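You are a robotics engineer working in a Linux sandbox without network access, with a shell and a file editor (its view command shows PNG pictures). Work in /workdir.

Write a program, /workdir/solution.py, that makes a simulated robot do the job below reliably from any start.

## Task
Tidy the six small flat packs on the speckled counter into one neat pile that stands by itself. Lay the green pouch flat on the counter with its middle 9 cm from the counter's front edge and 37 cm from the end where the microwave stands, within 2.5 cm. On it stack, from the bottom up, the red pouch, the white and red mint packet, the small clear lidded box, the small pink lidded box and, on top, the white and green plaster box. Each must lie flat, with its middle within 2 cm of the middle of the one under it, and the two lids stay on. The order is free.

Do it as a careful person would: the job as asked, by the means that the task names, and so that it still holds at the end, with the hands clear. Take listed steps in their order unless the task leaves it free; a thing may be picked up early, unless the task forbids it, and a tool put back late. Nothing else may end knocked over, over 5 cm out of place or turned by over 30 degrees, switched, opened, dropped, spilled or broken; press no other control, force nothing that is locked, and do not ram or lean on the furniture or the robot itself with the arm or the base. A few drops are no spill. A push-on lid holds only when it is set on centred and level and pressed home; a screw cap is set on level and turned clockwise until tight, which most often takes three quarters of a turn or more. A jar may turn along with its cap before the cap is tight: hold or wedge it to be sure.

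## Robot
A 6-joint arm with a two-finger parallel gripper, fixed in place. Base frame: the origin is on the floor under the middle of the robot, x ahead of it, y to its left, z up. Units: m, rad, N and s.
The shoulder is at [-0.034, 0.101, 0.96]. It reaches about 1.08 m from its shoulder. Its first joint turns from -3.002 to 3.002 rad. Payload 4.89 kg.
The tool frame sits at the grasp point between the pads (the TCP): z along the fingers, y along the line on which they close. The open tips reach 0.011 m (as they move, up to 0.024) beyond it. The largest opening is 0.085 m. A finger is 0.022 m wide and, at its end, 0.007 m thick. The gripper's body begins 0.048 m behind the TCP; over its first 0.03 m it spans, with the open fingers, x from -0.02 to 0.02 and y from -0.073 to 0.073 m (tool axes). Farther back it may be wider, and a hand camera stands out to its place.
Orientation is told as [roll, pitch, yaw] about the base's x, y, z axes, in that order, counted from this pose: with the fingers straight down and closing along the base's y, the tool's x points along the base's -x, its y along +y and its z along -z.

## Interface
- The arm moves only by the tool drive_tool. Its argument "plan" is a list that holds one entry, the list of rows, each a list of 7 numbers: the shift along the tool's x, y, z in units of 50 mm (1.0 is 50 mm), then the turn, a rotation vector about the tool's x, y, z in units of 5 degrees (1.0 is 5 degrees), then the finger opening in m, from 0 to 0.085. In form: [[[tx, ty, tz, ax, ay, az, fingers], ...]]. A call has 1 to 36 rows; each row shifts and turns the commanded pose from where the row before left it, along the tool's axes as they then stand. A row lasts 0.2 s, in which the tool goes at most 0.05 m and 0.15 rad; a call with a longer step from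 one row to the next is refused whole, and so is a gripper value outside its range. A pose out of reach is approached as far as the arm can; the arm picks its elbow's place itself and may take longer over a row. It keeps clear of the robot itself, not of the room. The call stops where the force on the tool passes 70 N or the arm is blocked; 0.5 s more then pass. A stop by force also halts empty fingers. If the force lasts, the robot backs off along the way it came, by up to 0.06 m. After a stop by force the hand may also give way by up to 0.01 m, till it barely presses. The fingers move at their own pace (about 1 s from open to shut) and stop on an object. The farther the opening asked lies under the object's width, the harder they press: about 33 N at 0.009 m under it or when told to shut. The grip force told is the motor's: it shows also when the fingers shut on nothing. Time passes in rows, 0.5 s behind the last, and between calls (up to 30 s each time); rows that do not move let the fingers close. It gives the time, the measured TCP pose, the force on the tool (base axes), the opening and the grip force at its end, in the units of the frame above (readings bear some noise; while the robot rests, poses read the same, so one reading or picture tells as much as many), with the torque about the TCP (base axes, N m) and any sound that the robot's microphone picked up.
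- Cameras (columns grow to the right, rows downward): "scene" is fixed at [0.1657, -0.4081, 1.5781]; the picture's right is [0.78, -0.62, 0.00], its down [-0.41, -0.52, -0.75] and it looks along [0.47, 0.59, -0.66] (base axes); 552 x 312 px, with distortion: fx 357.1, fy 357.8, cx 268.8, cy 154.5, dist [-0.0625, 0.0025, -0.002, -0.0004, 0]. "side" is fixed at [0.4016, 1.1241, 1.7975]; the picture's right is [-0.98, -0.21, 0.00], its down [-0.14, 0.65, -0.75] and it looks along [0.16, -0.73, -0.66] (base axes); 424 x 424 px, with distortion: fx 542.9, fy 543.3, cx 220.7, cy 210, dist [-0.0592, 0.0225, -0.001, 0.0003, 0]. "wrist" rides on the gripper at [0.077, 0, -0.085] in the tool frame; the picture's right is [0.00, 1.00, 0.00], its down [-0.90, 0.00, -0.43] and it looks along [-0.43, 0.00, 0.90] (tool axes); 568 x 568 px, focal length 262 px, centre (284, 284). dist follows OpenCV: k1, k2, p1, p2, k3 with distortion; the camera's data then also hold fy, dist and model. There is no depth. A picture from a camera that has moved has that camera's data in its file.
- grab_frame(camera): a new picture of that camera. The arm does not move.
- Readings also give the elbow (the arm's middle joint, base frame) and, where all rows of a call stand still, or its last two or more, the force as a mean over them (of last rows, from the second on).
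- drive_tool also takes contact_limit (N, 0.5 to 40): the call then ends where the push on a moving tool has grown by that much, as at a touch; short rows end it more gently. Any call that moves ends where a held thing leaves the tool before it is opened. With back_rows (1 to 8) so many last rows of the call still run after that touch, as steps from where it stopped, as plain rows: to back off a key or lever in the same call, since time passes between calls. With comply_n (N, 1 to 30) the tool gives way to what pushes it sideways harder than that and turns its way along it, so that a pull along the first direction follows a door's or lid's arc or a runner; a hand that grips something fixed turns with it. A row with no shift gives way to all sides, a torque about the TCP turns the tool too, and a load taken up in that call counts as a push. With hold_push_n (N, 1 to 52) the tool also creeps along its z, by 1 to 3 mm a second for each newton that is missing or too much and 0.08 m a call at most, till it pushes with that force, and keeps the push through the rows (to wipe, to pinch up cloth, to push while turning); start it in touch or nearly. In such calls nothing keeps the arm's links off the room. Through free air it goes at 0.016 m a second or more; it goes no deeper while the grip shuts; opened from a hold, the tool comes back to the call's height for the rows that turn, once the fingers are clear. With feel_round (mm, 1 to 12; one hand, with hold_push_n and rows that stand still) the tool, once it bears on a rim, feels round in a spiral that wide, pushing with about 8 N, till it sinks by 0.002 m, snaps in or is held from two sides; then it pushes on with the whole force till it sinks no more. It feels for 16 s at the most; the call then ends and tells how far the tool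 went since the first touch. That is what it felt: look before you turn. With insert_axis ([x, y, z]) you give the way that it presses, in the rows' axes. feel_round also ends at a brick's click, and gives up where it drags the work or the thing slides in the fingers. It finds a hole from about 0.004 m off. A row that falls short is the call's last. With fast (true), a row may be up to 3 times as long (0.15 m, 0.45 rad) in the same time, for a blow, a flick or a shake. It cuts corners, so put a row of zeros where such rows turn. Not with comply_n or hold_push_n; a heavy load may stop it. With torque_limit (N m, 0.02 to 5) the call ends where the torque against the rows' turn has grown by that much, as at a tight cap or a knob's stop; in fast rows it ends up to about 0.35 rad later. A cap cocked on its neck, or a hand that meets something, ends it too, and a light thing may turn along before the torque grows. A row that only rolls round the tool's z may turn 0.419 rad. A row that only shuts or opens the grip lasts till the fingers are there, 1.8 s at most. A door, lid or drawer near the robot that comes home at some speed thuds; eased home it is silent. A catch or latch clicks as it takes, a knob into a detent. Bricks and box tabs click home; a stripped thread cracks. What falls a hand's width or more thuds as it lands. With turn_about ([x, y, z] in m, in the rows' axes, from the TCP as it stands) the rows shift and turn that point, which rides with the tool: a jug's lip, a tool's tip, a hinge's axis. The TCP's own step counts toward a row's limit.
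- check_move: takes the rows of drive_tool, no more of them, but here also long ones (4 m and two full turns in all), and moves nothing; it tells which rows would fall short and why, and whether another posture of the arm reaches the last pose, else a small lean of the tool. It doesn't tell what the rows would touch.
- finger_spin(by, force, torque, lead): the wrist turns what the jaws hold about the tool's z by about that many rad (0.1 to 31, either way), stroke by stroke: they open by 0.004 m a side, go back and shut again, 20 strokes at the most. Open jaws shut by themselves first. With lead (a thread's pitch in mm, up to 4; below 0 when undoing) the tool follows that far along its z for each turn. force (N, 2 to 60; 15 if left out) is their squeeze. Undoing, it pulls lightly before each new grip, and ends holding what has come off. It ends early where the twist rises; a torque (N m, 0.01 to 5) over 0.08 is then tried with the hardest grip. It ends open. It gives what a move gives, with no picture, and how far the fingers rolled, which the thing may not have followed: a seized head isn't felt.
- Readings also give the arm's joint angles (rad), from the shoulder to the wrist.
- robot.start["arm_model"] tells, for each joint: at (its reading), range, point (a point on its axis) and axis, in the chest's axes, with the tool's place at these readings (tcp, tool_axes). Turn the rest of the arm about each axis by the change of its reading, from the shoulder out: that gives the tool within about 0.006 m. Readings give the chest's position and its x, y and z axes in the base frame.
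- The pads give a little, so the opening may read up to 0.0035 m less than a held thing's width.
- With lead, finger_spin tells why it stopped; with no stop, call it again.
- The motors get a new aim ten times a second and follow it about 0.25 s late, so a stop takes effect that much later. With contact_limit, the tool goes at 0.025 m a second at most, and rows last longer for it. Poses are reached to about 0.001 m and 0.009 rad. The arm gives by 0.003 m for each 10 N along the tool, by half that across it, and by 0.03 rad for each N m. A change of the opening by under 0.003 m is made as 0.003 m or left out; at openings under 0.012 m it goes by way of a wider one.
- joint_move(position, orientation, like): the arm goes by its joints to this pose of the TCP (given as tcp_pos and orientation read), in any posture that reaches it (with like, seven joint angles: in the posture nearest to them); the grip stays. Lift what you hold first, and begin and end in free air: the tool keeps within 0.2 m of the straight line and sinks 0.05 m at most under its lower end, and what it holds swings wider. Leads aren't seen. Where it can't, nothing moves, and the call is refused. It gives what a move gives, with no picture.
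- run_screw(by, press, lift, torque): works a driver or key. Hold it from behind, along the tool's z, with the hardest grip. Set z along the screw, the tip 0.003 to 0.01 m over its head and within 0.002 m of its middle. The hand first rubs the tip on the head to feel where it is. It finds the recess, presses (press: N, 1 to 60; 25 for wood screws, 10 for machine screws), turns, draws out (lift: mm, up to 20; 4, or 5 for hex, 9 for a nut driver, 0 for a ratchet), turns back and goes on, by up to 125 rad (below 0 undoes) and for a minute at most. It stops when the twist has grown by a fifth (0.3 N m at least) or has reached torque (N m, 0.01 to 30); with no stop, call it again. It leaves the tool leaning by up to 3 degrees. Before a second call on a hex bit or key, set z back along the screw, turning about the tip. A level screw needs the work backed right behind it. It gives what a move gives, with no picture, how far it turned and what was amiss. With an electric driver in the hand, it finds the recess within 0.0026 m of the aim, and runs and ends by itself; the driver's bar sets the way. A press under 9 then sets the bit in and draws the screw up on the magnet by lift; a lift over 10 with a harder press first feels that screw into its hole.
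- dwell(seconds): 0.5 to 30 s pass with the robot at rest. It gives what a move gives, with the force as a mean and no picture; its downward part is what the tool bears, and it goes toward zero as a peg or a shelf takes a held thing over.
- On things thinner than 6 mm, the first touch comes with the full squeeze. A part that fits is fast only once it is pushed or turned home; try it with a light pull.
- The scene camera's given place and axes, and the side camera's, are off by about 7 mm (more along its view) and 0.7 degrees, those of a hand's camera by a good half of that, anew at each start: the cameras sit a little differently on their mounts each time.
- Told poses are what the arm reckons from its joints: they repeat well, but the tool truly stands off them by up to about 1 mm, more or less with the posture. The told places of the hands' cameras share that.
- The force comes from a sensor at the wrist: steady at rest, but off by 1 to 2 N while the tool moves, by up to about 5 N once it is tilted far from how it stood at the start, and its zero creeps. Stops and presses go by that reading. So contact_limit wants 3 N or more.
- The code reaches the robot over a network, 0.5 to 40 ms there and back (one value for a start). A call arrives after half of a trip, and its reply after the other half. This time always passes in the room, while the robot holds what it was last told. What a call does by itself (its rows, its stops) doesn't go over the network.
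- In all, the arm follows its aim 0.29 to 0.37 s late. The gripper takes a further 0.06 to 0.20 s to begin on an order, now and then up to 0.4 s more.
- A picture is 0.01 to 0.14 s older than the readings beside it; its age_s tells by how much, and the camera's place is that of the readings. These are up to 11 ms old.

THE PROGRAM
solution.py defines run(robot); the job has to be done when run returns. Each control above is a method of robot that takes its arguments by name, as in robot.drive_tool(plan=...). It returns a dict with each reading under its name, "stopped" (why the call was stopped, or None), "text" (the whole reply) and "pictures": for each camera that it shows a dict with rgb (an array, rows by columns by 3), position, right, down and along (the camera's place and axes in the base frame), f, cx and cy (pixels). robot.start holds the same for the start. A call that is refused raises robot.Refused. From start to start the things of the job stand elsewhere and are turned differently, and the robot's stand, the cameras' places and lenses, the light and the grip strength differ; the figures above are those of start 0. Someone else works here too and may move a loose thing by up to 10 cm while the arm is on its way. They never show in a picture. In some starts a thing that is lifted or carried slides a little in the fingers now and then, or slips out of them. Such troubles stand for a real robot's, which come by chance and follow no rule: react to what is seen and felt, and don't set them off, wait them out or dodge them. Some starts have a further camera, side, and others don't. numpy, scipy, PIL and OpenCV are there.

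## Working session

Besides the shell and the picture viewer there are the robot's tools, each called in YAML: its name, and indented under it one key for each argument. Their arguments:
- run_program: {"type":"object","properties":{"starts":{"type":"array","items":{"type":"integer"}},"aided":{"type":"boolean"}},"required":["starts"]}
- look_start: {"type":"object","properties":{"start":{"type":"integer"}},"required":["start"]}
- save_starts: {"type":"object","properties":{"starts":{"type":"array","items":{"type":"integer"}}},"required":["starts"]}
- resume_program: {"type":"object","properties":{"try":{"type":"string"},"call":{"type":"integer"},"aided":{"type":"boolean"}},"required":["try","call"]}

Start 0 reads:
t: 0.0
tcp_pos: [0.3671, 0.466, 1.1131]
orientation: [0.0, -0.001, 0.0]
force: [0.0, 0.0, 0.0]
ft_torque: [0.0, 0.0, 0.0]
grip_width: 0.0852
grip_force: 0.0
joint angles: [0.745, 0.119, 0.0, 1.52, 1.641, 1.571, 0.745]
elbow: [0.092, 0.04, 1.382]
chest position: [-0.0001, -0.0001, 0.96]
chest axes: [[1.0, 0.0, 0.0], [0.0, 1.0, 0.0], [0.0, 0.0, 1.0]]
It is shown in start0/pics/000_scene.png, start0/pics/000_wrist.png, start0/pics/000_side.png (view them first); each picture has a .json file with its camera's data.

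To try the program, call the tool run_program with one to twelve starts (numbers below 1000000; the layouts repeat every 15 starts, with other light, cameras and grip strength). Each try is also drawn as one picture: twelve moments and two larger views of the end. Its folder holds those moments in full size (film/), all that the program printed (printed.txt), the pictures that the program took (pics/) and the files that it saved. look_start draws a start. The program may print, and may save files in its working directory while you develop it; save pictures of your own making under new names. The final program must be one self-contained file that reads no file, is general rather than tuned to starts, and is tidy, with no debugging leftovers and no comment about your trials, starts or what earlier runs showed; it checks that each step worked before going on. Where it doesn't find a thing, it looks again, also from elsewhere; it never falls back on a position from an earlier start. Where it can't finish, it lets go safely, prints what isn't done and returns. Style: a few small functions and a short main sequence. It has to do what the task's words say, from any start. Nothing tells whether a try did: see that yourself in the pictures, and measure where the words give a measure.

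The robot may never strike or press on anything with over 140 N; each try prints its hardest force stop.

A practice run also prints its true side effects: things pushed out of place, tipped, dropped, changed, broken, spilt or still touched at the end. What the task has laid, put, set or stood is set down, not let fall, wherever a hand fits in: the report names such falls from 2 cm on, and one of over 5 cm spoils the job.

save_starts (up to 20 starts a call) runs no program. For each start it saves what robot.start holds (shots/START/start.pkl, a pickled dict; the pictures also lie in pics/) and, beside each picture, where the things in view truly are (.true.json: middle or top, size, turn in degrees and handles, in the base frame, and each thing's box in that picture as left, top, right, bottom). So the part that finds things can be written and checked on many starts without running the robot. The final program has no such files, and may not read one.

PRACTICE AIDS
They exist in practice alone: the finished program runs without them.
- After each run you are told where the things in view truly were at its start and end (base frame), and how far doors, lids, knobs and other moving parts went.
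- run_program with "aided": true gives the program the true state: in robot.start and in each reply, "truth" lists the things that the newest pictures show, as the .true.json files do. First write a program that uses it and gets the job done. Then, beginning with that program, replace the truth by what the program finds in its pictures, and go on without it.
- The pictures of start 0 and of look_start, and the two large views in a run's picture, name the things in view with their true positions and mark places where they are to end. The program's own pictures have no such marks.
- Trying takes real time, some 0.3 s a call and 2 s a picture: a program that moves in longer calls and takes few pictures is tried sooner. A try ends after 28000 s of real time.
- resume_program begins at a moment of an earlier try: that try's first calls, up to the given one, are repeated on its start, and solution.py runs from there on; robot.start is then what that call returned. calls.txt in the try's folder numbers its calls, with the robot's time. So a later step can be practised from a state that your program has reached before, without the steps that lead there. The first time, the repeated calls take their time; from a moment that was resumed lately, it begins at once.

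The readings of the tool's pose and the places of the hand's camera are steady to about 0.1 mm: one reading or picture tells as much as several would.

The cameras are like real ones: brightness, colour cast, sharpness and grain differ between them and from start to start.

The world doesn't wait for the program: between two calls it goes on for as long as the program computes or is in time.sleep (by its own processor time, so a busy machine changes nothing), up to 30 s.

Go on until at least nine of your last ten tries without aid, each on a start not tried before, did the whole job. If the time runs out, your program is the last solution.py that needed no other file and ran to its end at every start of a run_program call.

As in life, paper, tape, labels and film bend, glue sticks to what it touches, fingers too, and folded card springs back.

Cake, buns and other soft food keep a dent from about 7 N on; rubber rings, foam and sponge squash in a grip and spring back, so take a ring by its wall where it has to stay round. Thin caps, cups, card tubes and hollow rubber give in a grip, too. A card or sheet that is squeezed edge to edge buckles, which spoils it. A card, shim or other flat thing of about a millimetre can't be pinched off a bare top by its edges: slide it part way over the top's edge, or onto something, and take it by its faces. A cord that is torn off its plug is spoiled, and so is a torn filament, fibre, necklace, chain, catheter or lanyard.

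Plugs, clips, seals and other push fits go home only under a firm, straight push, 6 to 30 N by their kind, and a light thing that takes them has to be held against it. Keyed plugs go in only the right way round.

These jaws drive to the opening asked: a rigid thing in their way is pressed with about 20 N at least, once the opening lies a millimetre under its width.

```bash
cd /workdir; ls -laR . | head -50; cat start0/pics/*.json
```

```text
.:
total 16
drwxr-xr-x  4 agent agent 4096 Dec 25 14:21 .
drwxr-xr-x 22 root  root  4096 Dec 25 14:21 ..
drwxr-xr-x  2 agent agent 4096 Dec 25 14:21 pics
drwxr-xr-x  3 agent agent 4096 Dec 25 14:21 start0

./pics:
total 8
drwxr-xr-x 2 agent agent 4096 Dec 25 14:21 .
drwxr-xr-x 4 agent agent 4096 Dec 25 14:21 ..

./start0:
total 12
drwxr-xr-x 3 agent agent 4096 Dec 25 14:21 .
drwxr-xr-x 4 agent agent 4096 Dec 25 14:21 ..
drwxr-xr-x 2 agent agent 4096 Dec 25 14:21 pics

./start0/pics:
total 1036
drwxr-xr-x 2 agent agent   4096 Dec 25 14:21 .
drwxr-xr-x 3 agent agent   4096 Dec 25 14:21 ..
-rw-r--r-- 1 agent agent    278 Jan  1  1970 000_scene.json
-rw-r--r-- 1 agent agent 280864 Jan  1  1970 000_scene.png
-rw-r--r-- 1 agent agent    277 Jan  1  1970 000_side.json
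-rw-r--r-- 1 agent agent 294265 Jan  1  1970 000_side.png
-rw-r--r-- 1 agent agent    193 Jan  1  1970 000_wrist.json
-rw-r--r-- 1 agent agent 462230 Jan  1  1970 000_wrist.png
{"position": [0.1657, -0.4081, 1.5781], "right": [0.7828, -0.6223, 0.0], "down": [-0.4107, -0.5166, -0.7513], "along": [0.4675, 0.5881, -0.6599], "f": 357.1, "cx": 268.8, "cy": 154.5, "fy": 357.8, "dist": [-0.0625, 0.0025, -0.002, -0.0004, 0], "model": "radial", "age_s": 0.031}{"position": [0.4016, 1.1241, 1.7975], "right": [-0.9772, -0.2124, 0.0], "down": [-0.1403, 0.6454, -0.7509], "along": [0.1595, -0.7337, -0.6605], "f": 542.9, "cx": 220.7, "cy": 210.0, "fy": 543.3, "dist": [-0.0592, 0.0225, -0.001, 0.0003, 0], "model": "radial", "age_s": 0.033}{"position": [0.2899, 0.4655, 1.1976], "right": [-0.0004, 1.0, -0.0001], "down": [0.9019, 0.0004, 0.4319], "along": [0.4319, 0.0, -0.9019], "f": 262.5, "cx": 284.0, "cy": 284.0, "age_s": 0.033}
```

View /workdir/start0/pics/000_scene.png

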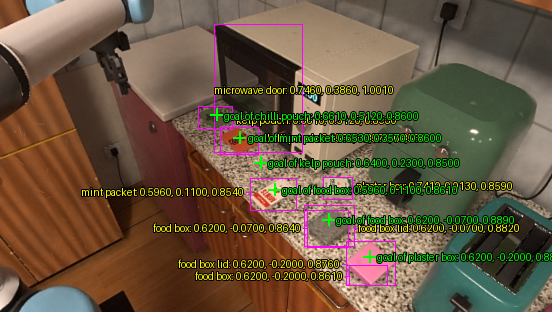

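View /workdir/start0/pics/000_wrist.png

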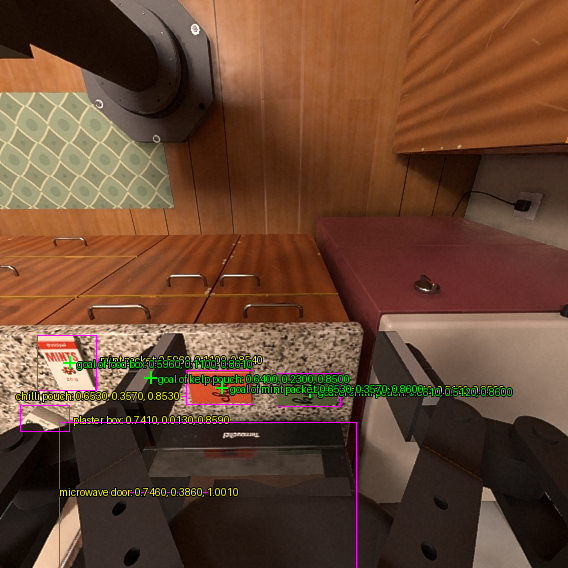

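View /workdir/start0/pics/000_side.png

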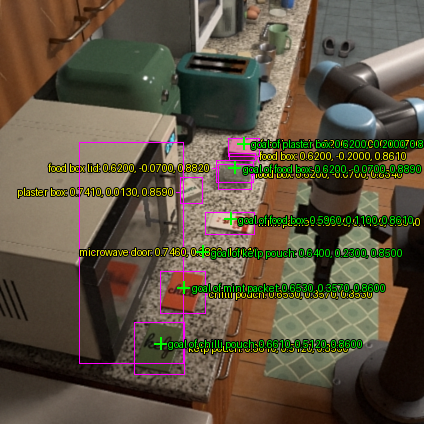

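save_starts:
  starts: [0,1,2,3,4,5,6,7,8,9,10,11,12,13,14]

```text
shots/0: start.pkl, pics/000_scene.true.json, pics/000_wrist.true.json, pics/000_side.true.json
shots/1: start.pkl, pics/000_scene.true.json, pics/000_wrist.true.json, pics/000_side.true.json
shots/2: start.pkl, pics/000_scene.true.json, pics/000_wrist.true.json, pics/000_side.true.json
shots/3: start.pkl, pics/000_scene.true.json, pics/000_wrist.true.json, pics/000_side.true.json
shots/4: start.pkl, pics/000_scene.true.json, pics/000_wrist.true.json, pics/000_side.true.json
shots/5: start.pkl, pics/000_scene.true.json, pics/000_wrist.true.json, pics/000_side.true.json
shots/6: start.pkl, pics/000_scene.true.json, pics/000_wrist.true.json, pics/000_side.true.json
shots/7: start.pkl, pics/000_scene.true.json, pics/000_wrist.true.json, pics/000_side.true.json
shots/8: start.pkl, pics/000_scene.true.json, pics/000_wrist.true.json, pics/000_side.true.json
shots/9: start.pkl, pics/000_scene.true.json, pics/000_wrist.true.json, pics/000_side.true.json
shots/10: start.pkl, pics/000_scene.true.json, pics/000_wrist.true.json, pics/000_side.true.json
shots/11: start.pkl, pics/000_scene.true.json, pics/000_wrist.true.json, pics/000_side.true.json
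shots/12: start.pkl, pics/000_scene.true.json, pics/000_wrist.true.json, pics/000_side.true.json
shots/13: start.pkl, pics/000_scene.true.json, pics/000_wrist.true.json, pics/000_side.true.json
shots/14: start.pkl, pics/000_scene.true.json, pics/000_wrist.true.json, pics/000_side.true.json
```

```bash
cd /workdir; ls -R . | head -60; nproc; free -g; python3 -c "import cv2,scipy,numpy;print(cv2.__version__,scipy.__version__,numpy.__version__)"; pip list 2>/dev/null
```

```text
.:
pics
shots
start0

./pics:

./shots:
0
1
10
11
12
13
14
2
3
4
5
6
7
8
9

./shots/0:
pics
start.pkl

./shots/0/pics:
000_scene.json
000_scene.png
000_scene.true.json
000_side.json
000_side.png
000_side.true.json
000_wrist.json
000_wrist.png
000_wrist.true.json

./shots/1:
pics
start.pkl

./shots/1/pics:
000_scene.json
000_scene.png
000_scene.true.json
000_side.json
000_side.png
000_side.true.json
000_wrist.json
000_wrist.png
000_wrist.true.json

./shots/10:
pics
start.pkl

./shots/10/pics:
000_scene.json
2
               total        used        free      shared  buff/cache   available
Mem:               3           0           3           0           0           3
Swap:              0           0           0
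4.12.0 1.16.1 2.3.5
```

```bash
cd /workdir; cat shots/0/pics/000_scene.true.json; echo; cat shots/0/pics/000_wrist.true.json; echo; python3 -c "
import pickle
s=pickle.load(open('shots/0/start.pkl','rb'))
for k,v in s.items():
    if k=='pictures':
        for c,p in v.items(): print(c,{a:(b if a!='rgb' else b.shape) for a,b in p.items()})
    else: print(k,v)
"
```

```text
{"time_s": 0.0, "things": [{"name": "kelp pouch", "centre": [0.661, 0.512, 0.853], "size": [0.075, 0.11, 0.007], "yaw": 180.0, "tilt": 0, "foot_top_z": [0.85, 0.857], "box": [198, 106, 232, 129]}, {"name": "chilli pouch", "centre": [0.653, 0.357, 0.853], "size": [0.075, 0.11, 0.007], "yaw": 180.0, "tilt": 0, "foot_top_z": [0.85, 0.857], "box": [220, 127, 258, 154]}, {"name": "mint packet", "centre": [0.596, 0.11, 0.854], "size": [0.06, 0.1, 0.008], "yaw": 90.0, "tilt": 0, "foot_top_z": [0.85, 0.858], "box": [250, 178, 296, 210]}, {"name": "food box", "centre": [0.62, -0.07, 0.864], "size": [0.085, 0.07, 0.028], "yaw": 180.0, "tilt": 0, "foot_top_z": [0.85, 0.878], "box": [307, 210, 348, 247]}, {"name": "food box", "centre": [0.62, -0.2, 0.861], "size": [0.075, 0.065, 0.022], "yaw": 180.0, "tilt": 0, "foot_top_z": [0.85, 0.872], "box": [349, 265, 387, 285]}, {"name": "food box lid", "centre": [0.62, -0.07, 0.882], "size": [0.093, 0.078, 0.008], "yaw": 180.0, "tilt": 0, "foot_top_z": [0.878, 0.886], "box": [304, 205, 354, 246]}, {"name": "plaster box", "centre": [0.741, 0.013, 0.859], "size": [0.06, 0.075, 0.018], "yaw": 45.0, "tilt": 0, "foot_top_z": [0.85, 0.868], "box": [323, 177, 352, 199]}, {"name": "food box lid", "centre": [0.62, -0.2, 0.876], "size": [0.083, 0.073, 0.008], "yaw": 180.0, "tilt": 0, "foot_top_z": [0.872, 0.88], "box": [346, 241, 395, 285]}, {"name": "microwave door", "centre":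 [0.746, 0.386, 1.001], "handles": [[0.694, 0.226, 1.001]], "moves": "turns", "axis": [0.0, 0.0, -1.0], "pivot": [0.732, 0.573, 0.995], "now": 0.0, "shut_open": [0.0, 100.0], "box": [214, 24, 302, 152]}]}
{"time_s": 0.0, "things": [{"name": "kelp pouch", "centre": [0.661, 0.512, 0.853], "size": [0.075, 0.11, 0.007], "yaw": 180.0, "tilt": 0, "foot_top_z": [0.85, 0.857], "box": [277, 373, 340, 406]}, {"name": "chilli pouch", "centre": [0.653, 0.357, 0.853], "size": [0.075, 0.11, 0.007], "yaw": 180.0, "tilt": 0, "foot_top_z": [0.85, 0.857], "box": [186, 370, 253, 404]}, {"name": "mint packet", "centre": [0.596, 0.11, 0.854], "size": [0.06, 0.1, 0.008], "yaw": 90.0, "tilt": 0, "foot_top_z": [0.85, 0.858], "box": [37, 335, 96, 390]}, {"name": "food box", "centre": [0.62, -0.07, 0.864], "size": [0.085, 0.07, 0.028], "yaw": 180.0, "tilt": 0, "foot_top_z": [0.85, 0.878]}, {"name": "food box", "centre": [0.62, -0.2, 0.861], "size": [0.075, 0.065, 0.022], "yaw": 180.0, "tilt": 0, "foot_top_z": [0.85, 0.872]}, {"name": "food box lid", "centre": [0.62, -0.07, 0.882], "size": [0.093, 0.078, 0.008], "yaw": 180.0, "tilt": 0, "foot_top_z": [0.878, 0.886]}, {"name": "plaster box", "centre": [0.741, 0.013, 0.859], "size": [0.06, 0.075, 0.018], "yaw": 45.0, "tilt": 0, "foot_top_z": [0.85, 0.868], "box": [20, 405, 69, 431]}, {"name": "food box lid", "centre": [0.62, -0.2, 0.876], "size": [0.083, 0.073, 0.008], "yaw": 180.0, "tilt": 0, "foot_top_z": [0.872, 0.88]}, {"name": "microwave door", "centre": [0.746, 0.386, 1.001], "handles": [[0.694, 0.226, 1.001]], "moves": "turns", "axis": [0.0, 0.0, -1.0], "pivot": [0.732, 0.573, 0.995], "now": 0.0, "shut_open": [0.0, 100.0], "box": [59, 422, 356, 568]}]}
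stopped None
text t: 0.0
tcp_pos: [0.3671, 0.466, 1.1131]
orientation: [0.0, -0.001, 0.0]
force: [0.0, 0.0, 0.0]
ft_torque: [0.0, 0.0, 0.0]
grip_width: 0.0852
grip_force: 0.0
joint angles: [0.745, 0.119, 0.0, 1.52, 1.641, 1.571, 0.745]
elbow: [0.092, 0.04, 1.382]
chest position: [-0.0001, -0.0001, 0.96]
chest axes: [[1.0, 0.0, 0.0], [0.0, 1.0, 0.0], [0.0, 0.0, 1.0]]
t 0.0
tcp_pos [0.3671, 0.466, 1.1131]
orientation [0.0, -0.001, 0.0]
force [0.0, 0.0, 0.0]
ft_torque [0.0, 0.0, 0.0]
grip_width 0.0852
grip_force 0.0
joint angles [0.745, 0.119, 0.0, 1.52, 1.641, 1.571, 0.745]
elbow [0.092, 0.04, 1.382]
chest position [-0.0001, -0.0001, 0.96]
chest axes [[1.0, 0.0, 0.0], [0.0, 1.0, 0.0], [0.0, 0.0, 1.0]]
scene {'position': array([ 0.1657, -0.4081,  1.5781]), 'right': array([ 0.7828, -0.6223,  0.    ]), 'down': array([-0.4107, -0.5166, -0.7513]), 'along': array([ 0.4675,  0.5881, -0.6599]), 'f': 357.1, 'cx': 268.8, 'cy': 154.5, 'fy': 357.8, 'dist': array([-0.0625,  0.0025, -0.002 , -0.0004,  0.    ]), 'model': 'radial', 'age_s': 0.031, 'rgb': (312, 552, 3)}
wrist {'position': array([0.2899, 0.4655, 1.1976]), 'right': array([-4.e-04,  1.e+00, -1.e-04]), 'down': array([9.019e-01, 4.000e-04, 4.319e-01]), 'along': array([ 0.4319,  0.    , -0.9019]), 'f': 262.5, 'cx': 284.0, 'cy': 284.0, 'age_s': 0.033, 'rgb': (568, 568, 3)}
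side {'position': array([0.4016, 1.1241, 1.7975]), 'right': array([-0.9772, -0.2124,  0.    ]), 'down': array([-0.1403,  0.6454, -0.7509]), 'along': array([ 0.1595, -0.7337, -0.6605]), 'f': 542.9, 'cx': 220.7, 'cy': 210.0, 'fy': 543.3, 'dist': array([-0.0592,  0.0225, -0.001 ,  0.0003,  0.    ]), 'model': 'radial', 'age_s': 0.033, 'rgb': (424, 424, 3)}
arm_model {'at': [0.7456, 0.11956, 0.0, 1.52018, 1.64026, 1.57062, 0.74491], 'range': [[-2.96706, 2.96706], [-1.65806, 1.95477], [0.0, 0.0], [0.03491, 2.86234], [-1.15192, 4.76475], [-2.96706, 2.96706], [-3.05433, 3.05433]], 'point': [[0.06, 0.0, 0.0], [-0.0336, 0.1014, 0.0], [-0.0336, 0.1014, 0.0], [0.0925, 0.0395, 0.422], [0.3798, 0.3048, 0.395], [0.2936, 0.3981, 0.395], [0.3671, 0.466, 0.295]], 'axis': [[0.0, 0.0, 1.0], [-0.6784, 0.7347, 0.0], [0.0, 0.0, 0.0], [-0.6784, 0.7347, 0.0], [0.6784, -0.7347, 0.0], [-0.7347, -0.6784, -0.0005], [0.0003, 0.0005, -1.0]], 'slides': [False, False, False, False, False, False, False], 'tcp': [0.3672, 0.4661, 0.153], 'tool_axes': [[-1.0, -0.0007, -0.0003], [-0.0007, 1.0, 0.0005], [0.0003, 0.0005, -1.0]]}
```

```bash
cd /workdir; cat > dump.py <<'E'
import json,pickle,sys,glob,os
for s in range(15):
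    st=pickle.load(open(f'shots/{s}/start.pkl','rb'))
    print('== start',s,st['tcp_pos'],st['orientation'],list(st['pictures']),st['chest position'],st['joint angles'])
    for c,p in st['pictures'].items(): print('    ',c,p['position'],p['along'],p['f'],p['rgb'].shape)
    T={}
    for f in glob.glob(f'shots/{s}/pics/*.true.json'):
        for t in json.load(open(f))['things']:
            T[(t['name'],tuple(t['centre']))]=t
    for k in sorted(T):
        t=T[k]; print('  ',t['name'],t['centre'],t.get('size'),t.get('yaw'),t.get('handles',''),t.get('pivot',''))
E
python3 dump.py
```

```text
== start 0 [0.3671, 0.466, 1.1131] [0.0, -0.001, 0.0] ['scene', 'wrist', 'side'] [-0.0001, -0.0001, 0.96] [0.745, 0.119, 0.0, 1.52, 1.641, 1.571, 0.745]
     scene [ 0.1657 -0.4081  1.5781] [ 0.4675  0.5881 -0.6599] 357.1 (312, 552, 3)
     wrist [0.2899 0.4655 1.1976] [ 0.4319  0.     -0.9019] 262.5 (568, 568, 3)
     side [0.4016 1.1241 1.7975] [ 0.1595 -0.7337 -0.6605] 542.9 (424, 424, 3)
   chilli pouch [0.653, 0.357, 0.853] [0.075, 0.11, 0.007] 180.0  
   food box [0.62, -0.2, 0.861] [0.075, 0.065, 0.022] 180.0  
   food box [0.62, -0.07, 0.864] [0.085, 0.07, 0.028] 180.0  
   food box lid [0.62, -0.2, 0.876] [0.083, 0.073, 0.008] 180.0  
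   food box lid [0.62, -0.07, 0.882] [0.093, 0.078, 0.008] 180.0  
   kelp pouch [0.661, 0.512, 0.853] [0.075, 0.11, 0.007] 180.0  
   microwave door [0.746, 0.386, 1.001] None None [[0.694, 0.226, 1.001]] [0.732, 0.573, 0.995]
   mint packet [0.596, 0.11, 0.854] [0.06, 0.1, 0.008] 90.0  
   plaster box [0.741, 0.013, 0.859] [0.06, 0.075, 0.018] 45.0  
== start 1 [0.5607, 0.2421, 1.0992] [0.0, -0.002, 0.002] ['scene', 'wrist', 'side'] [-0.0001, 0.0, 0.9599] [0.208, 0.117, 0.0, 1.559, 1.676, 1.571, 0.206]
     scene [ 0.5725 -0.7653  1.8544] [ 0.0605  0.7056 -0.706 ] 411.1 (312, 552, 3)
     wrist [0.4829 0.2421 1.1839] [ 4.311e-01 -8.000e-04 -9.023e-01] 262.5 (568, 568, 3)
     side [0.7124 0.9268 2.007 ] [-0.0776 -0.5776 -0.8127] 498.4 (424, 424, 3)
   chilli pouch [0.708, 0.352, 0.853] [0.075, 0.11, 0.007] 180.0  
   food box [0.67, -0.2, 0.861] [0.075, 0.065, 0.022] 180.0  
   food box [0.67, -0.07, 0.864] [0.085, 0.07, 0.028] 180.0  
   food box lid [0.67, -0.2, 0.876] [0.083, 0.073, 0.008] 180.0  
   food box lid [0.67, -0.07, 0.882] [0.093, 0.078, 0.008] 180.0  
   kelp pouch [0.697, 0.507, 0.853] [0.075, 0.11, 0.007] 180.0  
   microwave door [0.796, 0.386, 1.001] None None [[0.744, 0.226, 1.001]] [0.782, 0.573, 0.995]
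   microwave start button [0.78, 0.119, 0.899] None None [[0.778, 0.119, 0.899]] 
   microwave stop button [0.78, 0.163, 0.899] None None [[0.778, 0.163, 0.899]] 
   microwave time dial [0.771, 0.141, 1.007] None None [[0.768, 0.141, 1.007]] [0.782, 0.141, 1.007]
   mint packet [0.741, 0.114, 0.854] [0.06, 0.1, 0.008] 90.0  
   plaster box [0.831, -0.121, 0.859] [0.06, 0.075, 0.018] -115.0  
== start 2 [0.3591, -0.2538, 1.1518] [0.0, -0.002, 0.0] ['scene', 'wrist', 'side'] [-0.0, 0.0002, 0.96] [-1.054, -0.293, 0.0, 1.796, 1.503, 1.571, -1.052]
     scene [0.3797 0.746  1.6691] [ 0.1606 -0.6177 -0.7698] 291.0 (312, 552, 3)
     wrist [ 0.2813 -0.2539  1.2363] [ 4.301e-01 -8.000e-04 -9.028e-01] 262.5 (568, 568, 3)
     side [ 0.6775 -0.451   1.6689] [-0.2569  0.5496 -0.7949] 383.3 (424, 424, 3)Traceback (most recent call last):
  File "/workdir/dump.py", line 9, in <module>
    T[(t['name'],tuple(t['centre']))]=t
                       ~^^^^^^^^^^
KeyError: 'centre'
```

```bash
cd /workdir; mkdir -p v; python3 -c "
import cv2,numpy as np
ims=[cv2.resize(cv2.imread(f'shots/{s}/pics/000_scene.png'),(552,312)) for s in range(15)]
cv2.imwrite('v/scenes.png',np.vstack([np.hstack(ims[i:i+3]) for i in range(0,15,3)]))
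"
```

```text
(no output)
```

View /workdir/v/scenes.png

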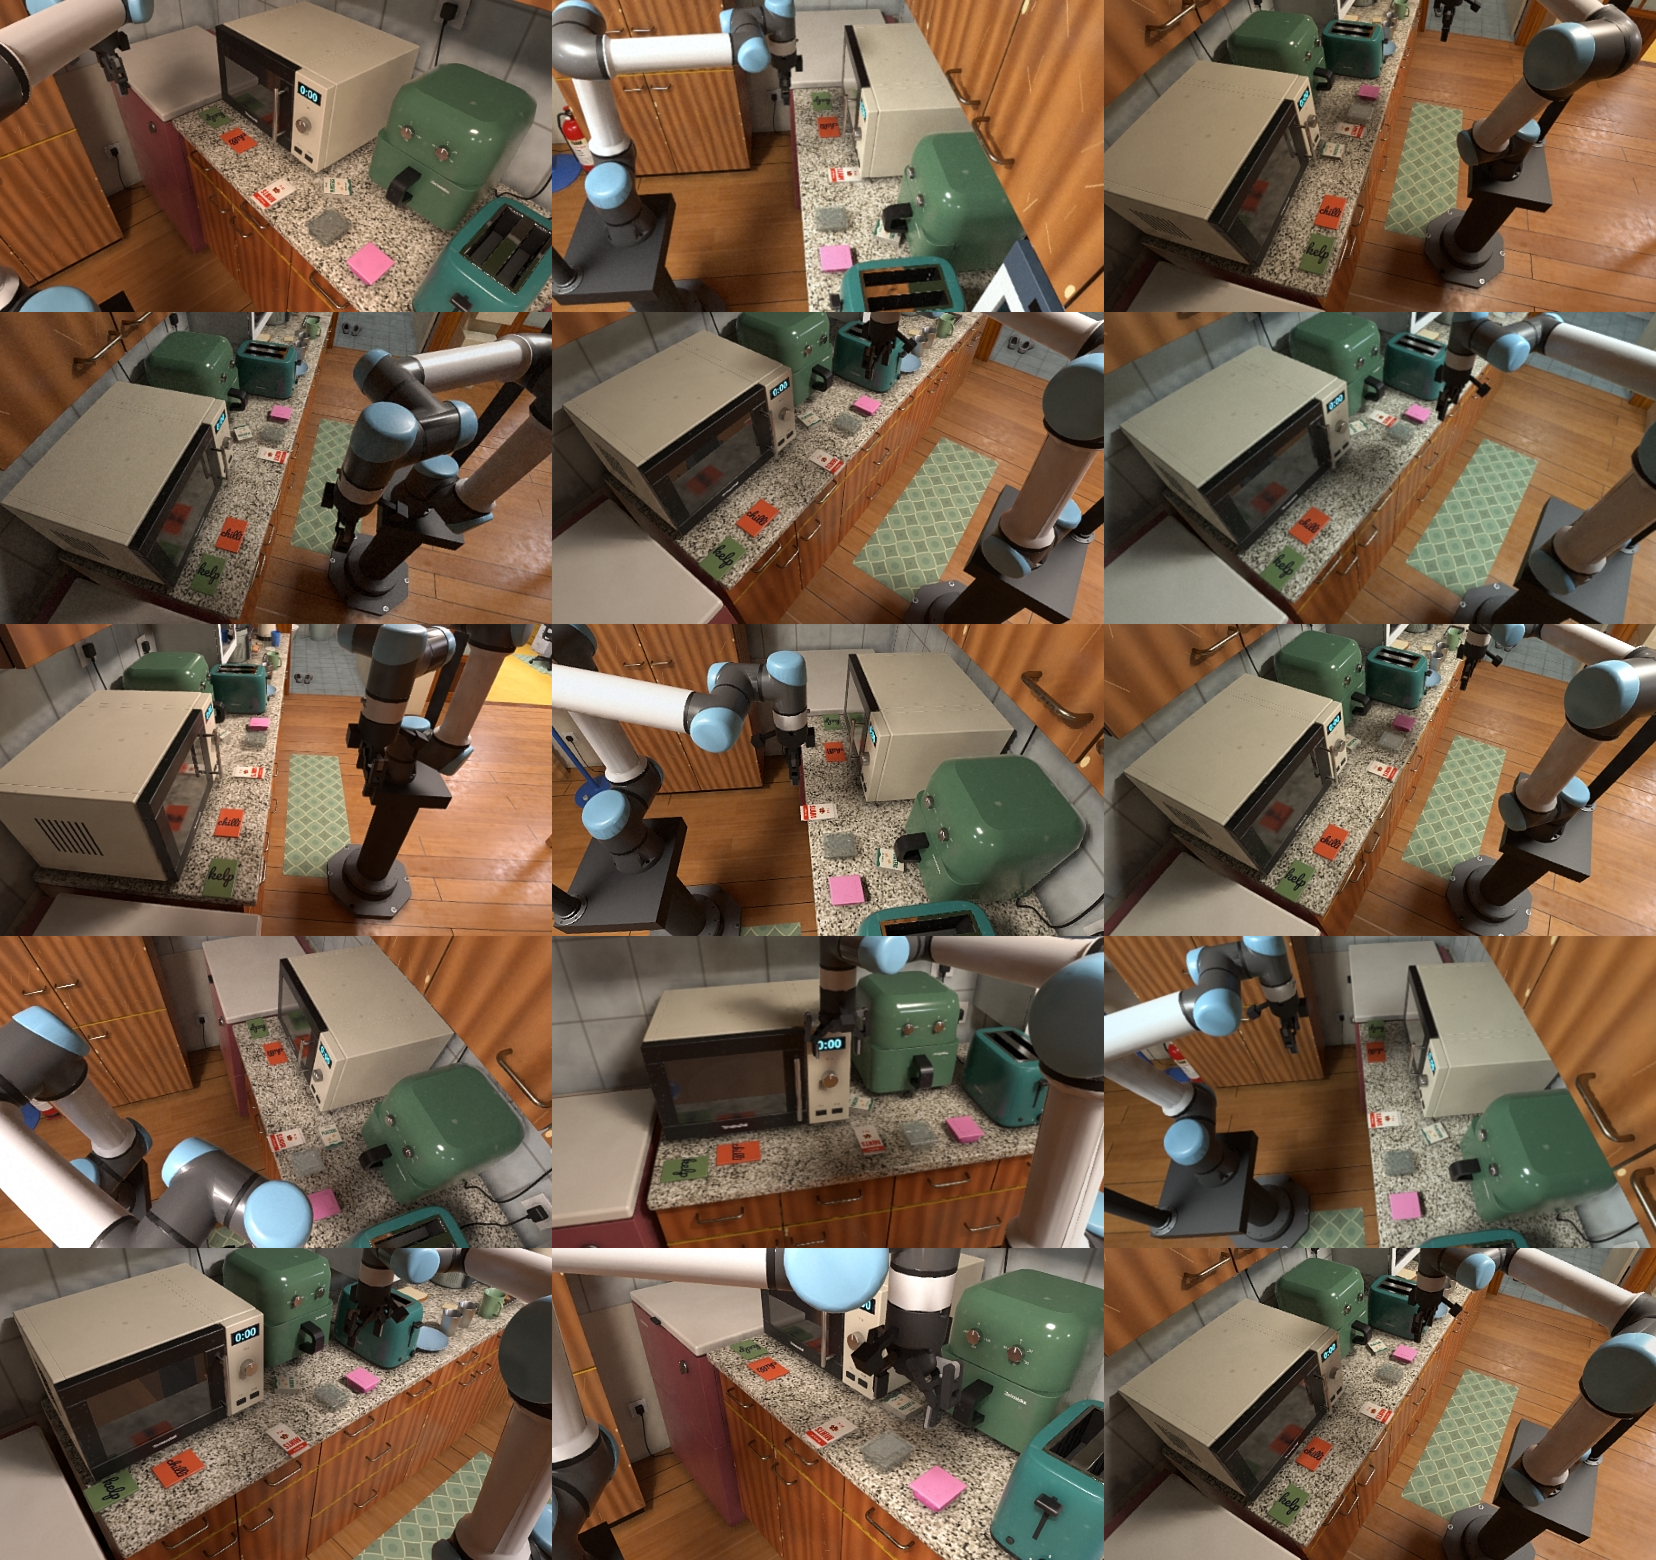

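```bash
cd /workdir; cat > dump.py <<'E'
import json,pickle,sys,glob,os
for s in range(15):
    st=pickle.load(open(f'shots/{s}/start.pkl','rb'))
    print('== start',s,st['tcp_pos'],st['orientation'],list(st['pictures']),st['chest position'],st['joint angles'])
    T={}
    for f in glob.glob(f'shots/{s}/pics/*.true.json'):
        for t in json.load(open(f))['things']:
            T[(t['name'],tuple(t.get('centre',[0])))]=t
    for k in sorted(T):
        t=T[k]
        if 'centre' not in t: print('   ',t); continue
        if 'button' in t['name'] or 'lid' in t['name']: continue
        print('  ',t['name'],t['centre'],t.get('size',''),t.get('yaw',''),t.get('handles',''),t.get('pivot',''))
E
python3 dump.py
```

```text
== start 0 [0.3671, 0.466, 1.1131] [0.0, -0.001, 0.0] ['scene', 'wrist', 'side'] [-0.0001, -0.0001, 0.96] [0.745, 0.119, 0.0, 1.52, 1.641, 1.571, 0.745]
   chilli pouch [0.653, 0.357, 0.853] [0.075, 0.11, 0.007] 180.0  
   food box [0.62, -0.2, 0.861] [0.075, 0.065, 0.022] 180.0  
   food box [0.62, -0.07, 0.864] [0.085, 0.07, 0.028] 180.0  
   kelp pouch [0.661, 0.512, 0.853] [0.075, 0.11, 0.007] 180.0  
   microwave door [0.746, 0.386, 1.001]   [[0.694, 0.226, 1.001]] [0.732, 0.573, 0.995]
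   mint packet [0.596, 0.11, 0.854] [0.06, 0.1, 0.008] 90.0  
   plaster box [0.741, 0.013, 0.859] [0.06, 0.075, 0.018] 45.0  
== start 1 [0.5607, 0.2421, 1.0992] [0.0, -0.002, 0.002] ['scene', 'wrist', 'side'] [-0.0001, 0.0, 0.9599] [0.208, 0.117, 0.0, 1.559, 1.676, 1.571, 0.206]
   chilli pouch [0.708, 0.352, 0.853] [0.075, 0.11, 0.007] 180.0  
   food box [0.67, -0.2, 0.861] [0.075, 0.065, 0.022] 180.0  
   food box [0.67, -0.07, 0.864] [0.085, 0.07, 0.028] 180.0  
   kelp pouch [0.697, 0.507, 0.853] [0.075, 0.11, 0.007] 180.0  
   microwave door [0.796, 0.386, 1.001]   [[0.744, 0.226, 1.001]] [0.782, 0.573, 0.995]
   microwave time dial [0.771, 0.141, 1.007]   [[0.768, 0.141, 1.007]] [0.782, 0.141, 1.007]
   mint packet [0.741, 0.114, 0.854] [0.06, 0.1, 0.008] 90.0  
   plaster box [0.831, -0.121, 0.859] [0.06, 0.075, 0.018] -115.0  
== start 2 [0.3591, -0.2538, 1.1518] [0.0, -0.002, 0.0] ['scene', 'wrist', 'side'] [-0.0, 0.0002, 0.96] [-1.054, -0.293, 0.0, 1.796, 1.503, 1.571, -1.052]
   chilli pouch [0.602, 0.359, 0.853] [0.075, 0.11, 0.007] -180.0  
   food box [0.62, -0.2, 0.861] [0.075, 0.065, 0.022] -180.0  
   food box [0.62, -0.07, 0.864] [0.085, 0.07, 0.028] -180.0  
   kelp pouch [0.596, 0.494, 0.853] [0.075, 0.11, 0.007] -180.0  
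    {'name': 'kitchen counter', 'top': [0.638, -0.6, 0.85], 'size': [2.3, 0.18], 'yaw': -90.0}
   mint packet [0.642, 0.014, 0.854] [0.06, 0.1, 0.008] 90.0  
   plaster box [0.671, 0.131, 0.859] [0.06, 0.075, 0.018] 93.0  
   toaster browning dial [0.6, -0.415, 0.888]   [[0.599, -0.415, 0.888]] [0.606, -0.415, 0.888]
   toaster lever [0.709, -0.385, 0.976]   [[0.59, -0.385, 1.013]] 
== start 3 [0.3491, 0.3657, 1.1493] [0.0, 0.0, 0.002] ['scene', 'wrist', 'side'] [-0.0001, 0.0001, 0.9599] [0.611, -0.106, 0.0, 1.655, 1.548, 1.571, 0.609]
   chilli pouch [0.636, 0.323, 0.853] [0.075, 0.11, 0.007] 180.0  
   food box [0.62, -0.25, 0.861] [0.075, 0.065, 0.022] 180.0  
   food box [0.62, -0.12, 0.864] [0.085, 0.07, 0.028] 180.0  
   kelp pouch [0.659, 0.459, 0.853] [0.075, 0.11, 0.007] 180.0  
    {'name': 'kitchen counter', 'top': [0.638, -0.65, 0.85], 'size': [2.3, 0.18], 'yaw': -90.0}
   microwave door [0.746, 0.336, 1.001]   [[0.694, 0.176, 1.001]] [0.732, 0.523, 0.995]
   mint packet [0.597, -0.025, 0.854] [0.06, 0.1, 0.008] 90.0  
   plaster box [0.742, -0.1, 0.859] [0.06, 0.075, 0.018] 35.0  
== start 4 [0.6313, -0.0535, 1.1428] [0.0, 0.0, 0.0] ['scene', 'wrist', 'side'] [0.0002, -0.0, 0.96] [-0.328, 0.155, 0.0, 1.401, 1.559, 1.571, -0.328]
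   air fryer temperature dial [0.916, -0.095, 1.08]   [[0.915, -0.095, 1.08]] [0.923, -0.095, 1.08]
   air fryer timer dial [0.916, -0.185, 1.08]   [[0.915, -0.185, 1.08]] [0.923, -0.185, 1.08]
   chilli pouch [0.718, 0.402, 0.853] [0.075, 0.11, 0.007] 180.0  
   food box [0.72, -0.2, 0.861] [0.075, 0.065, 0.022] 180.0  
   food box [0.72, -0.07, 0.864] [0.085, 0.07, 0.028] 180.0  
   kelp pouch [0.705, 0.549, 0.853] [0.075, 0.11, 0.007] 180.0  
    {'name': 'kitchen counter', 'top': [0.738, -0.6, 0.85], 'size': [2.3, 0.18], 'yaw': -90.0}
   microwave time dial [0.821, 0.141, 1.007]   [[0.818, 0.141, 1.007]] [0.832, 0.141, 1.007]
   mint packet [0.684, 0.11, 0.854] [0.06, 0.1, 0.008] 90.0  
   plaster box [0.851, -0.012, 0.859] [0.06, 0.075, 0.018] -107.0  
   toaster lever [0.809, -0.385, 0.976]   [[0.69, -0.385, 1.013]] 
== start 5 [0.5543, -0.0829, 1.0855] [0.0, 0.0, 0.0] ['scene', 'wrist', 'side'] [0.0001, 0.0001, 0.9601] [-0.438, -0.01, 0.0, 1.73, 1.717, 1.571, -0.438]
   air fryer temperature dial [0.916, -0.145, 1.08]   [[0.915, -0.145, 1.08]] [0.923, -0.145, 1.08]
   air fryer timer dial [0.916, -0.235, 1.08]   [[0.915, -0.235, 1.08]] [0.923, -0.235, 1.08]
   chilli pouch [0.747, 0.356, 0.853] [0.075, 0.11, 0.007] -180.0  
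   food box [0.72, -0.25, 0.861] [0.075, 0.065, 0.022] -180.0  
   food box [0.72, -0.12, 0.864] [0.085, 0.07, 0.028] -180.0  
   kelp pouch [0.72, 0.495, 0.853] [0.075, 0.11, 0.007] -180.0  
   microwave time dial [0.821, 0.092, 1.007]   [[0.818, 0.092, 1.007]] [0.832, 0.092, 1.007]
   mint packet [0.826, -0.163, 0.854] [0.06, 0.1, 0.008] 90.0  
   plaster box [0.877, -0.053, 0.859] [0.06, 0.075, 0.018] -27.0  
   toaster lever [0.809, -0.435, 0.976]   [[0.69, -0.435, 1.013]] 
== start 6 [0.3147, 0.4394, 1.1204] [0.0, 0.0, 0.0] ['scene', 'wrist', 'side'] [-0.0001, -0.0001, 0.9601] [0.778, -0.003, 0.0, 1.632, 1.628, 1.571, 0.778]
   chilli pouch [0.647, 0.361, 0.853] [0.075, 0.11, 0.007] 180.0  
   food box [0.62, -0.2, 0.861] [0.075, 0.065, 0.022] 180.0  
   food box [0.62, -0.07, 0.864] [0.085, 0.07, 0.028] 180.0  
   kelp pouch [0.634, 0.545, 0.853] [0.075, 0.11, 0.007] 180.0  
   mint packet [0.622, 0.122, 0.854] [0.06, 0.1, 0.008] 90.0  
   plaster box [0.779, -0.116, 0.859] [0.06, 0.075, 0.018] 62.0  
== start 7 [0.5579, 0.055, 1.0681] [0.0, 0.0, -0.002] ['scene', 'wrist', 'side'] [-0.0002, 0.0, 0.9599] [-0.161, -0.005, 0.0, 1.768, 1.763, 1.571, -0.159]
   air fryer basket [0.935, -0.14, 0.938]   [[0.81, -0.14, 0.956]] 
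   air fryer temperature dial [0.866, -0.095, 1.08]   [[0.865, -0.095, 1.08]] [0.873, -0.095, 1.08]
   air fryer timer dial [0.866, -0.185, 1.08]   [[0.865, -0.185, 1.08]] [0.873, -0.185, 1.08]
   chilli pouch [0.714, 0.351, 0.853] [0.075, 0.11, 0.007] 180.0  
   counter second drawer [0.795, 0.15, 0.724]   [[0.593, 0.15, 0.755]] 
   food box [0.67, -0.2, 0.861] [0.075, 0.065, 0.022] 180.0  
   food box [0.67, -0.07, 0.864] [0.085, 0.07, 0.028] 180.0  
   kelp pouch [0.727, 0.545, 0.853] [0.075, 0.11, 0.007] 180.0  
   microwave door [0.796, 0.386, 1.001]   [[0.744, 0.226, 1.001]] [0.782, 0.573, 0.995]
   microwave time dial [0.771, 0.141, 1.007]   [[0.768, 0.141, 1.007]] [0.782, 0.141, 1.007]
   mint packet [0.625, 0.069, 0.854] [0.06, 0.1, 0.008] 90.0  
   plaster box [0.808, -0.122, 0.859] [0.06, 0.075, 0.018] -107.0  
== start 8 [0.4749, -0.2758, 1.0887] [-0.002, 0.002, 0.004] ['scene', 'wrist', 'side'] [-0.0001, -0.0, 0.96] [-0.859, -0.019, 0.0, 1.728, 1.71, 1.574, -0.86]
   air fryer temperature dial [0.866, -0.095, 1.08]   [[0.865, -0.095, 1.08]] [0.873, -0.095, 1.08]
   air fryer timer dial [0.866, -0.185, 1.08]   [[0.865, -0.185, 1.08]] [0.873, -0.185, 1.08]
   chilli pouch [0.675, 0.395, 0.853] [0.075, 0.11, 0.007] -180.0  
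   food box [0.67, -0.2, 0.861] [0.075, 0.065, 0.022] -180.0  
   food box [0.67, -0.07, 0.864] [0.085, 0.07, 0.028] -180.0  
   kelp pouch [0.707, 0.547, 0.853] [0.075, 0.11, 0.007] -180.0  
    {'name': 'kitchen counter', 'top': [0.688, -0.6, 0.85], 'size': [2.3, 0.18], 'yaw': -90.0}
   mint packet [0.649, 0.061, 0.854] [0.06, 0.1, 0.008] 90.0  
   plaster box [0.828, -0.009, 0.859] [0.06, 0.075, 0.018] 79.0  
   plate [0.698, -0.56, 0.861] [0.156, 0.156, 0.022] 90.0  
   toaster [0.79, -0.385, 0.945] [0.17, 0.27, 0.19] -90.0  
   toaster lever [0.759, -0.385, 0.976]   [[0.64, -0.385, 1.013]] 
== start 9 [0.4912, -0.2949, 1.1344] [0.0, 0.0, 0.0] ['scene', 'wrist', 'side'] [-0.0, 0.0001, 0.96] [-0.859, 0.03, 0.0, 1.562, 1.592, 1.571, -0.859]
   air fryer temperature dial [0.866, -0.095, 1.08]   [[0.865, -0.095, 1.08]] [0.873, -0.095, 1.08]
   air fryer timer dial [0.866, -0.185, 1.08]   [[0.865, -0.185, 1.08]] [0.873, -0.185, 1.08]
   chilli pouch [0.716, 0.393, 0.853] [0.075, 0.11, 0.007] -180.0  
   food box [0.67, -0.2, 0.861] [0.075, 0.065, 0.022] -180.0  
   food box [0.67, -0.07, 0.864] [0.085, 0.07, 0.028] -180.0  
   kelp pouch [0.687, 0.545, 0.853] [0.075, 0.11, 0.007] -180.0  
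    {'name': 'kitchen counter', 'top': [0.688, -0.6, 0.85], 'size': [2.3, 0.18], 'yaw': -90.0}
   mint packet [0.64, 0.029, 0.854] [0.06, 0.1, 0.008] 90.0  
   plaster box [0.779, -0.005, 0.859] [0.06, 0.075, 0.018] -2.0  
   plate [0.698, -0.56, 0.861] [0.156, 0.156, 0.022] 90.0  
   toaster [0.79, -0.385, 0.945] [0.17, 0.27, 0.19] -90.0  
   toaster browning dial [0.65, -0.415, 0.888]   [[0.649, -0.415, 0.888]] [0.656, -0.415, 0.888]
   toaster lever [0.759, -0.385, 0.976]   [[0.64, -0.385, 1.013]] 
== start 10 [0.4971, 0.3411, 1.1234] [0.002, 0.0, 0.0] ['scene', 'wrist', 'side'] [0.0001, 0.0, 0.96] [0.417, 0.108, 0.0, 1.506, 1.616, 1.569, 0.417]
   air fryer basket [0.735, 0.06, 0.938]   [[0.61, 0.06, 0.956]] 
   air fryer temperature dial [0.666, 0.105, 1.08]   [[0.665, 0.105, 1.08]] [0.673, 0.105, 1.08]
   air fryer timer dial [0.666, 0.015, 1.08]   [[0.665, 0.015, 1.08]] [0.673, 0.015, 1.08]
   chilli pouch [0.515, 0.59, 0.853] [0.075, 0.11, 0.007] 180.0  
   counter second drawer [0.595, 0.35, 0.724]   [[0.393, 0.35, 0.755]] 
   food box [0.47, 0.0, 0.861] [0.075, 0.065, 0.022] 180.0  
   food box [0.47, 0.13, 0.864] [0.085, 0.07, 0.028] 180.0  
   kelp pouch [0.48, 0.72, 0.853] [0.075, 0.11, 0.007] 180.0  
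   microwave door [0.596, 0.586, 1.001]   [[0.544, 0.426, 1.001]] [0.582, 0.773, 0.995]
   microwave time dial [0.571, 0.341, 1.007]   [[0.568, 0.341, 1.007]] [0.582, 0.341, 1.007]
   mint packet [0.498, 0.253, 0.854] [0.06, 0.1, 0.008] 90.0  
   plaster box [0.65, 0.237, 0.859] [0.06, 0.075, 0.018] -28.0  
== start 11 [0.3993, 0.2038, 1.1713] [0.0, -0.002, 0.003] ['scene', 'wrist', 'side'] [0.0001, -0.0, 0.9601] [0.197, -0.279, 0.0, 1.735, 1.457, 1.573, 0.194]
   chilli pouch [0.646, 0.417, 0.853] [0.075, 0.11, 0.007] 180.0  
   food box [0.67, -0.2, 0.861] [0.075, 0.065, 0.022] 180.0  
   food box [0.67, -0.07, 0.864] [0.085, 0.07, 0.028] 180.0  
   kelp pouch [0.662, 0.553, 0.853] [0.075, 0.11, 0.007] 180.0  
   microwave time dial [0.771, 0.141, 1.007]   [[0.768, 0.141, 1.007]] [0.782, 0.141, 1.007]
   mint packet [0.645, 0.099, 0.854] [0.06, 0.1, 0.008] 90.0  
   plaster box [0.805, 0.024, 0.859] [0.06, 0.075, 0.018] -74.0  
== start 12 [0.6088, -0.0921, 1.0892] [0.0, 0.0, -0.002] ['scene', 'wrist', 'side'] [0.0, 0.0001, 0.9599] [-0.41, 0.12, 0.0, 1.58, 1.7, 1.571, -0.408]
   air fryer temperature dial [0.866, -0.095, 1.08]   [[0.865, -0.095, 1.08]] [0.873, -0.095, 1.08]
   air fryer timer dial [0.866, -0.185, 1.08]   [[0.865, -0.185, 1.08]] [0.873, -0.185, 1.08]
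   chilli pouch [0.716, 0.397, 0.853] [0.075, 0.11, 0.007] -180.0  
   food box [0.67, -0.2, 0.861] [0.075, 0.065, 0.022] -180.0  
   food box [0.67, -0.07, 0.864] [0.085, 0.07, 0.028] -180.0  
   kelp pouch [0.75, 0.553, 0.853] [0.075, 0.11, 0.007] -180.0  
    {'name': 'kitchen counter', 'top': [0.688, -0.6, 0.85], 'size': [2.3, 0.18], 'yaw': -90.0}
   microwave time dial [0.771, 0.142, 1.007]   [[0.768, 0.142, 1.007]] [0.782, 0.142, 1.007]
   mint packet [0.628, 0.127, 0.854] [0.06, 0.1, 0.008] 90.0  
   plaster box [0.8, -0.014, 0.859] [0.06, 0.075, 0.018] 143.0  
   toaster lever [0.759, -0.385, 0.976]   [[0.64, -0.385, 1.013]] 
== start 13 [0.5511, -0.2376, 1.1073] [-0.002, 0.0, 0.002] ['scene', 'wrist', 'side'] [-0.0, -0.0, 0.9602] [-0.698, 0.089, 0.0, 1.567, 1.658, 1.573, -0.7]
   air fryer temperature dial [0.866, -0.145, 1.08]   [[0.865, -0.145, 1.08]] [0.873, -0.145, 1.08]
   air fryer timer dial [0.866, -0.235, 1.08]   [[0.865, -0.235, 1.08]] [0.873, -0.235, 1.08]
   chilli pouch [0.679, 0.342, 0.853] [0.075, 0.11, 0.007] -180.0  
   food box [0.67, -0.25, 0.861] [0.075, 0.065, 0.022] -180.0  
   food box [0.67, -0.12, 0.864] [0.085, 0.07, 0.028] -180.0  
   kelp pouch [0.697, 0.475, 0.853] [0.075, 0.11, 0.007] -180.0  
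    {'name': 'kitchen counter', 'top': [0.688, -0.65, 0.85], 'size': [2.3, 0.18], 'yaw': -90.0}
   microwave time dial [0.771, 0.092, 1.007]   [[0.768, 0.092, 1.007]] [0.782, 0.092, 1.007]
   mint packet [0.636, 0.018, 0.854] [0.06, 0.1, 0.008] 90.0  
   plaster box [0.829, -0.021, 0.859] [0.06, 0.075, 0.018] 180.0  
   toaster [0.79, -0.435, 0.945] [0.17, 0.27, 0.19] -90.0  
   toaster browning dial [0.65, -0.465, 0.888]   [[0.649, -0.465, 0.888]] [0.656, -0.465, 0.888]
   toaster lever [0.759, -0.435, 0.976]   [[0.64, -0.435, 1.013]] 
== start 14 [0.5541, -0.0837, 1.1415] [0.0, 0.0, 0.0] ['scene', 'wrist', 'side'] [0.0, -0.0, 0.9602] [-0.438, -0.021, 0.0, 1.595, 1.574, 1.571, -0.438]
   air fryer basket [0.936, -0.19, 0.938]   [[0.81, -0.19, 0.956]] 
   air fryer temperature dial [0.866, -0.145, 1.08]   [[0.865, -0.145, 1.08]] [0.873, -0.145, 1.08]
   air fryer timer dial [0.866, -0.235, 1.08]   [[0.865, -0.235, 1.08]] [0.873, -0.235, 1.08]
   chilli pouch [0.73, 0.303, 0.853] [0.075, 0.11, 0.007] -180.0  
   food box [0.67, -0.25, 0.861] [0.075, 0.065, 0.022] -180.0  
   food box [0.67, -0.12, 0.864] [0.085, 0.07, 0.028] -180.0  
   kelp pouch [0.695, 0.477, 0.853] [0.075, 0.11, 0.007] -180.0  
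   microwave time dial [0.771, 0.092, 1.007]   [[0.768, 0.092, 1.007]] [0.782, 0.092, 1.007]
   mint packet [0.635, 0.062, 0.854] [0.06, 0.1, 0.008] 90.0  
   plaster box [0.795, -0.243, 0.859] [0.06, 0.075, 0.018] -123.0  
   toaster lever [0.759, -0.435, 0.976]   [[0.64, -0.435, 1.013]] 
```

```bash
cd /workdir; python3 -c "
import cv2,numpy as np
ims=[cv2.imread(f'shots/{s}/pics/000_wrist.png') for s in (1,4,5,7,12,14)]
cv2.imwrite('v/w.png',np.vstack([np.hstack(ims[i:i+3]) for i in range(0,6,3)]))
"
```

```text
(no output)
```

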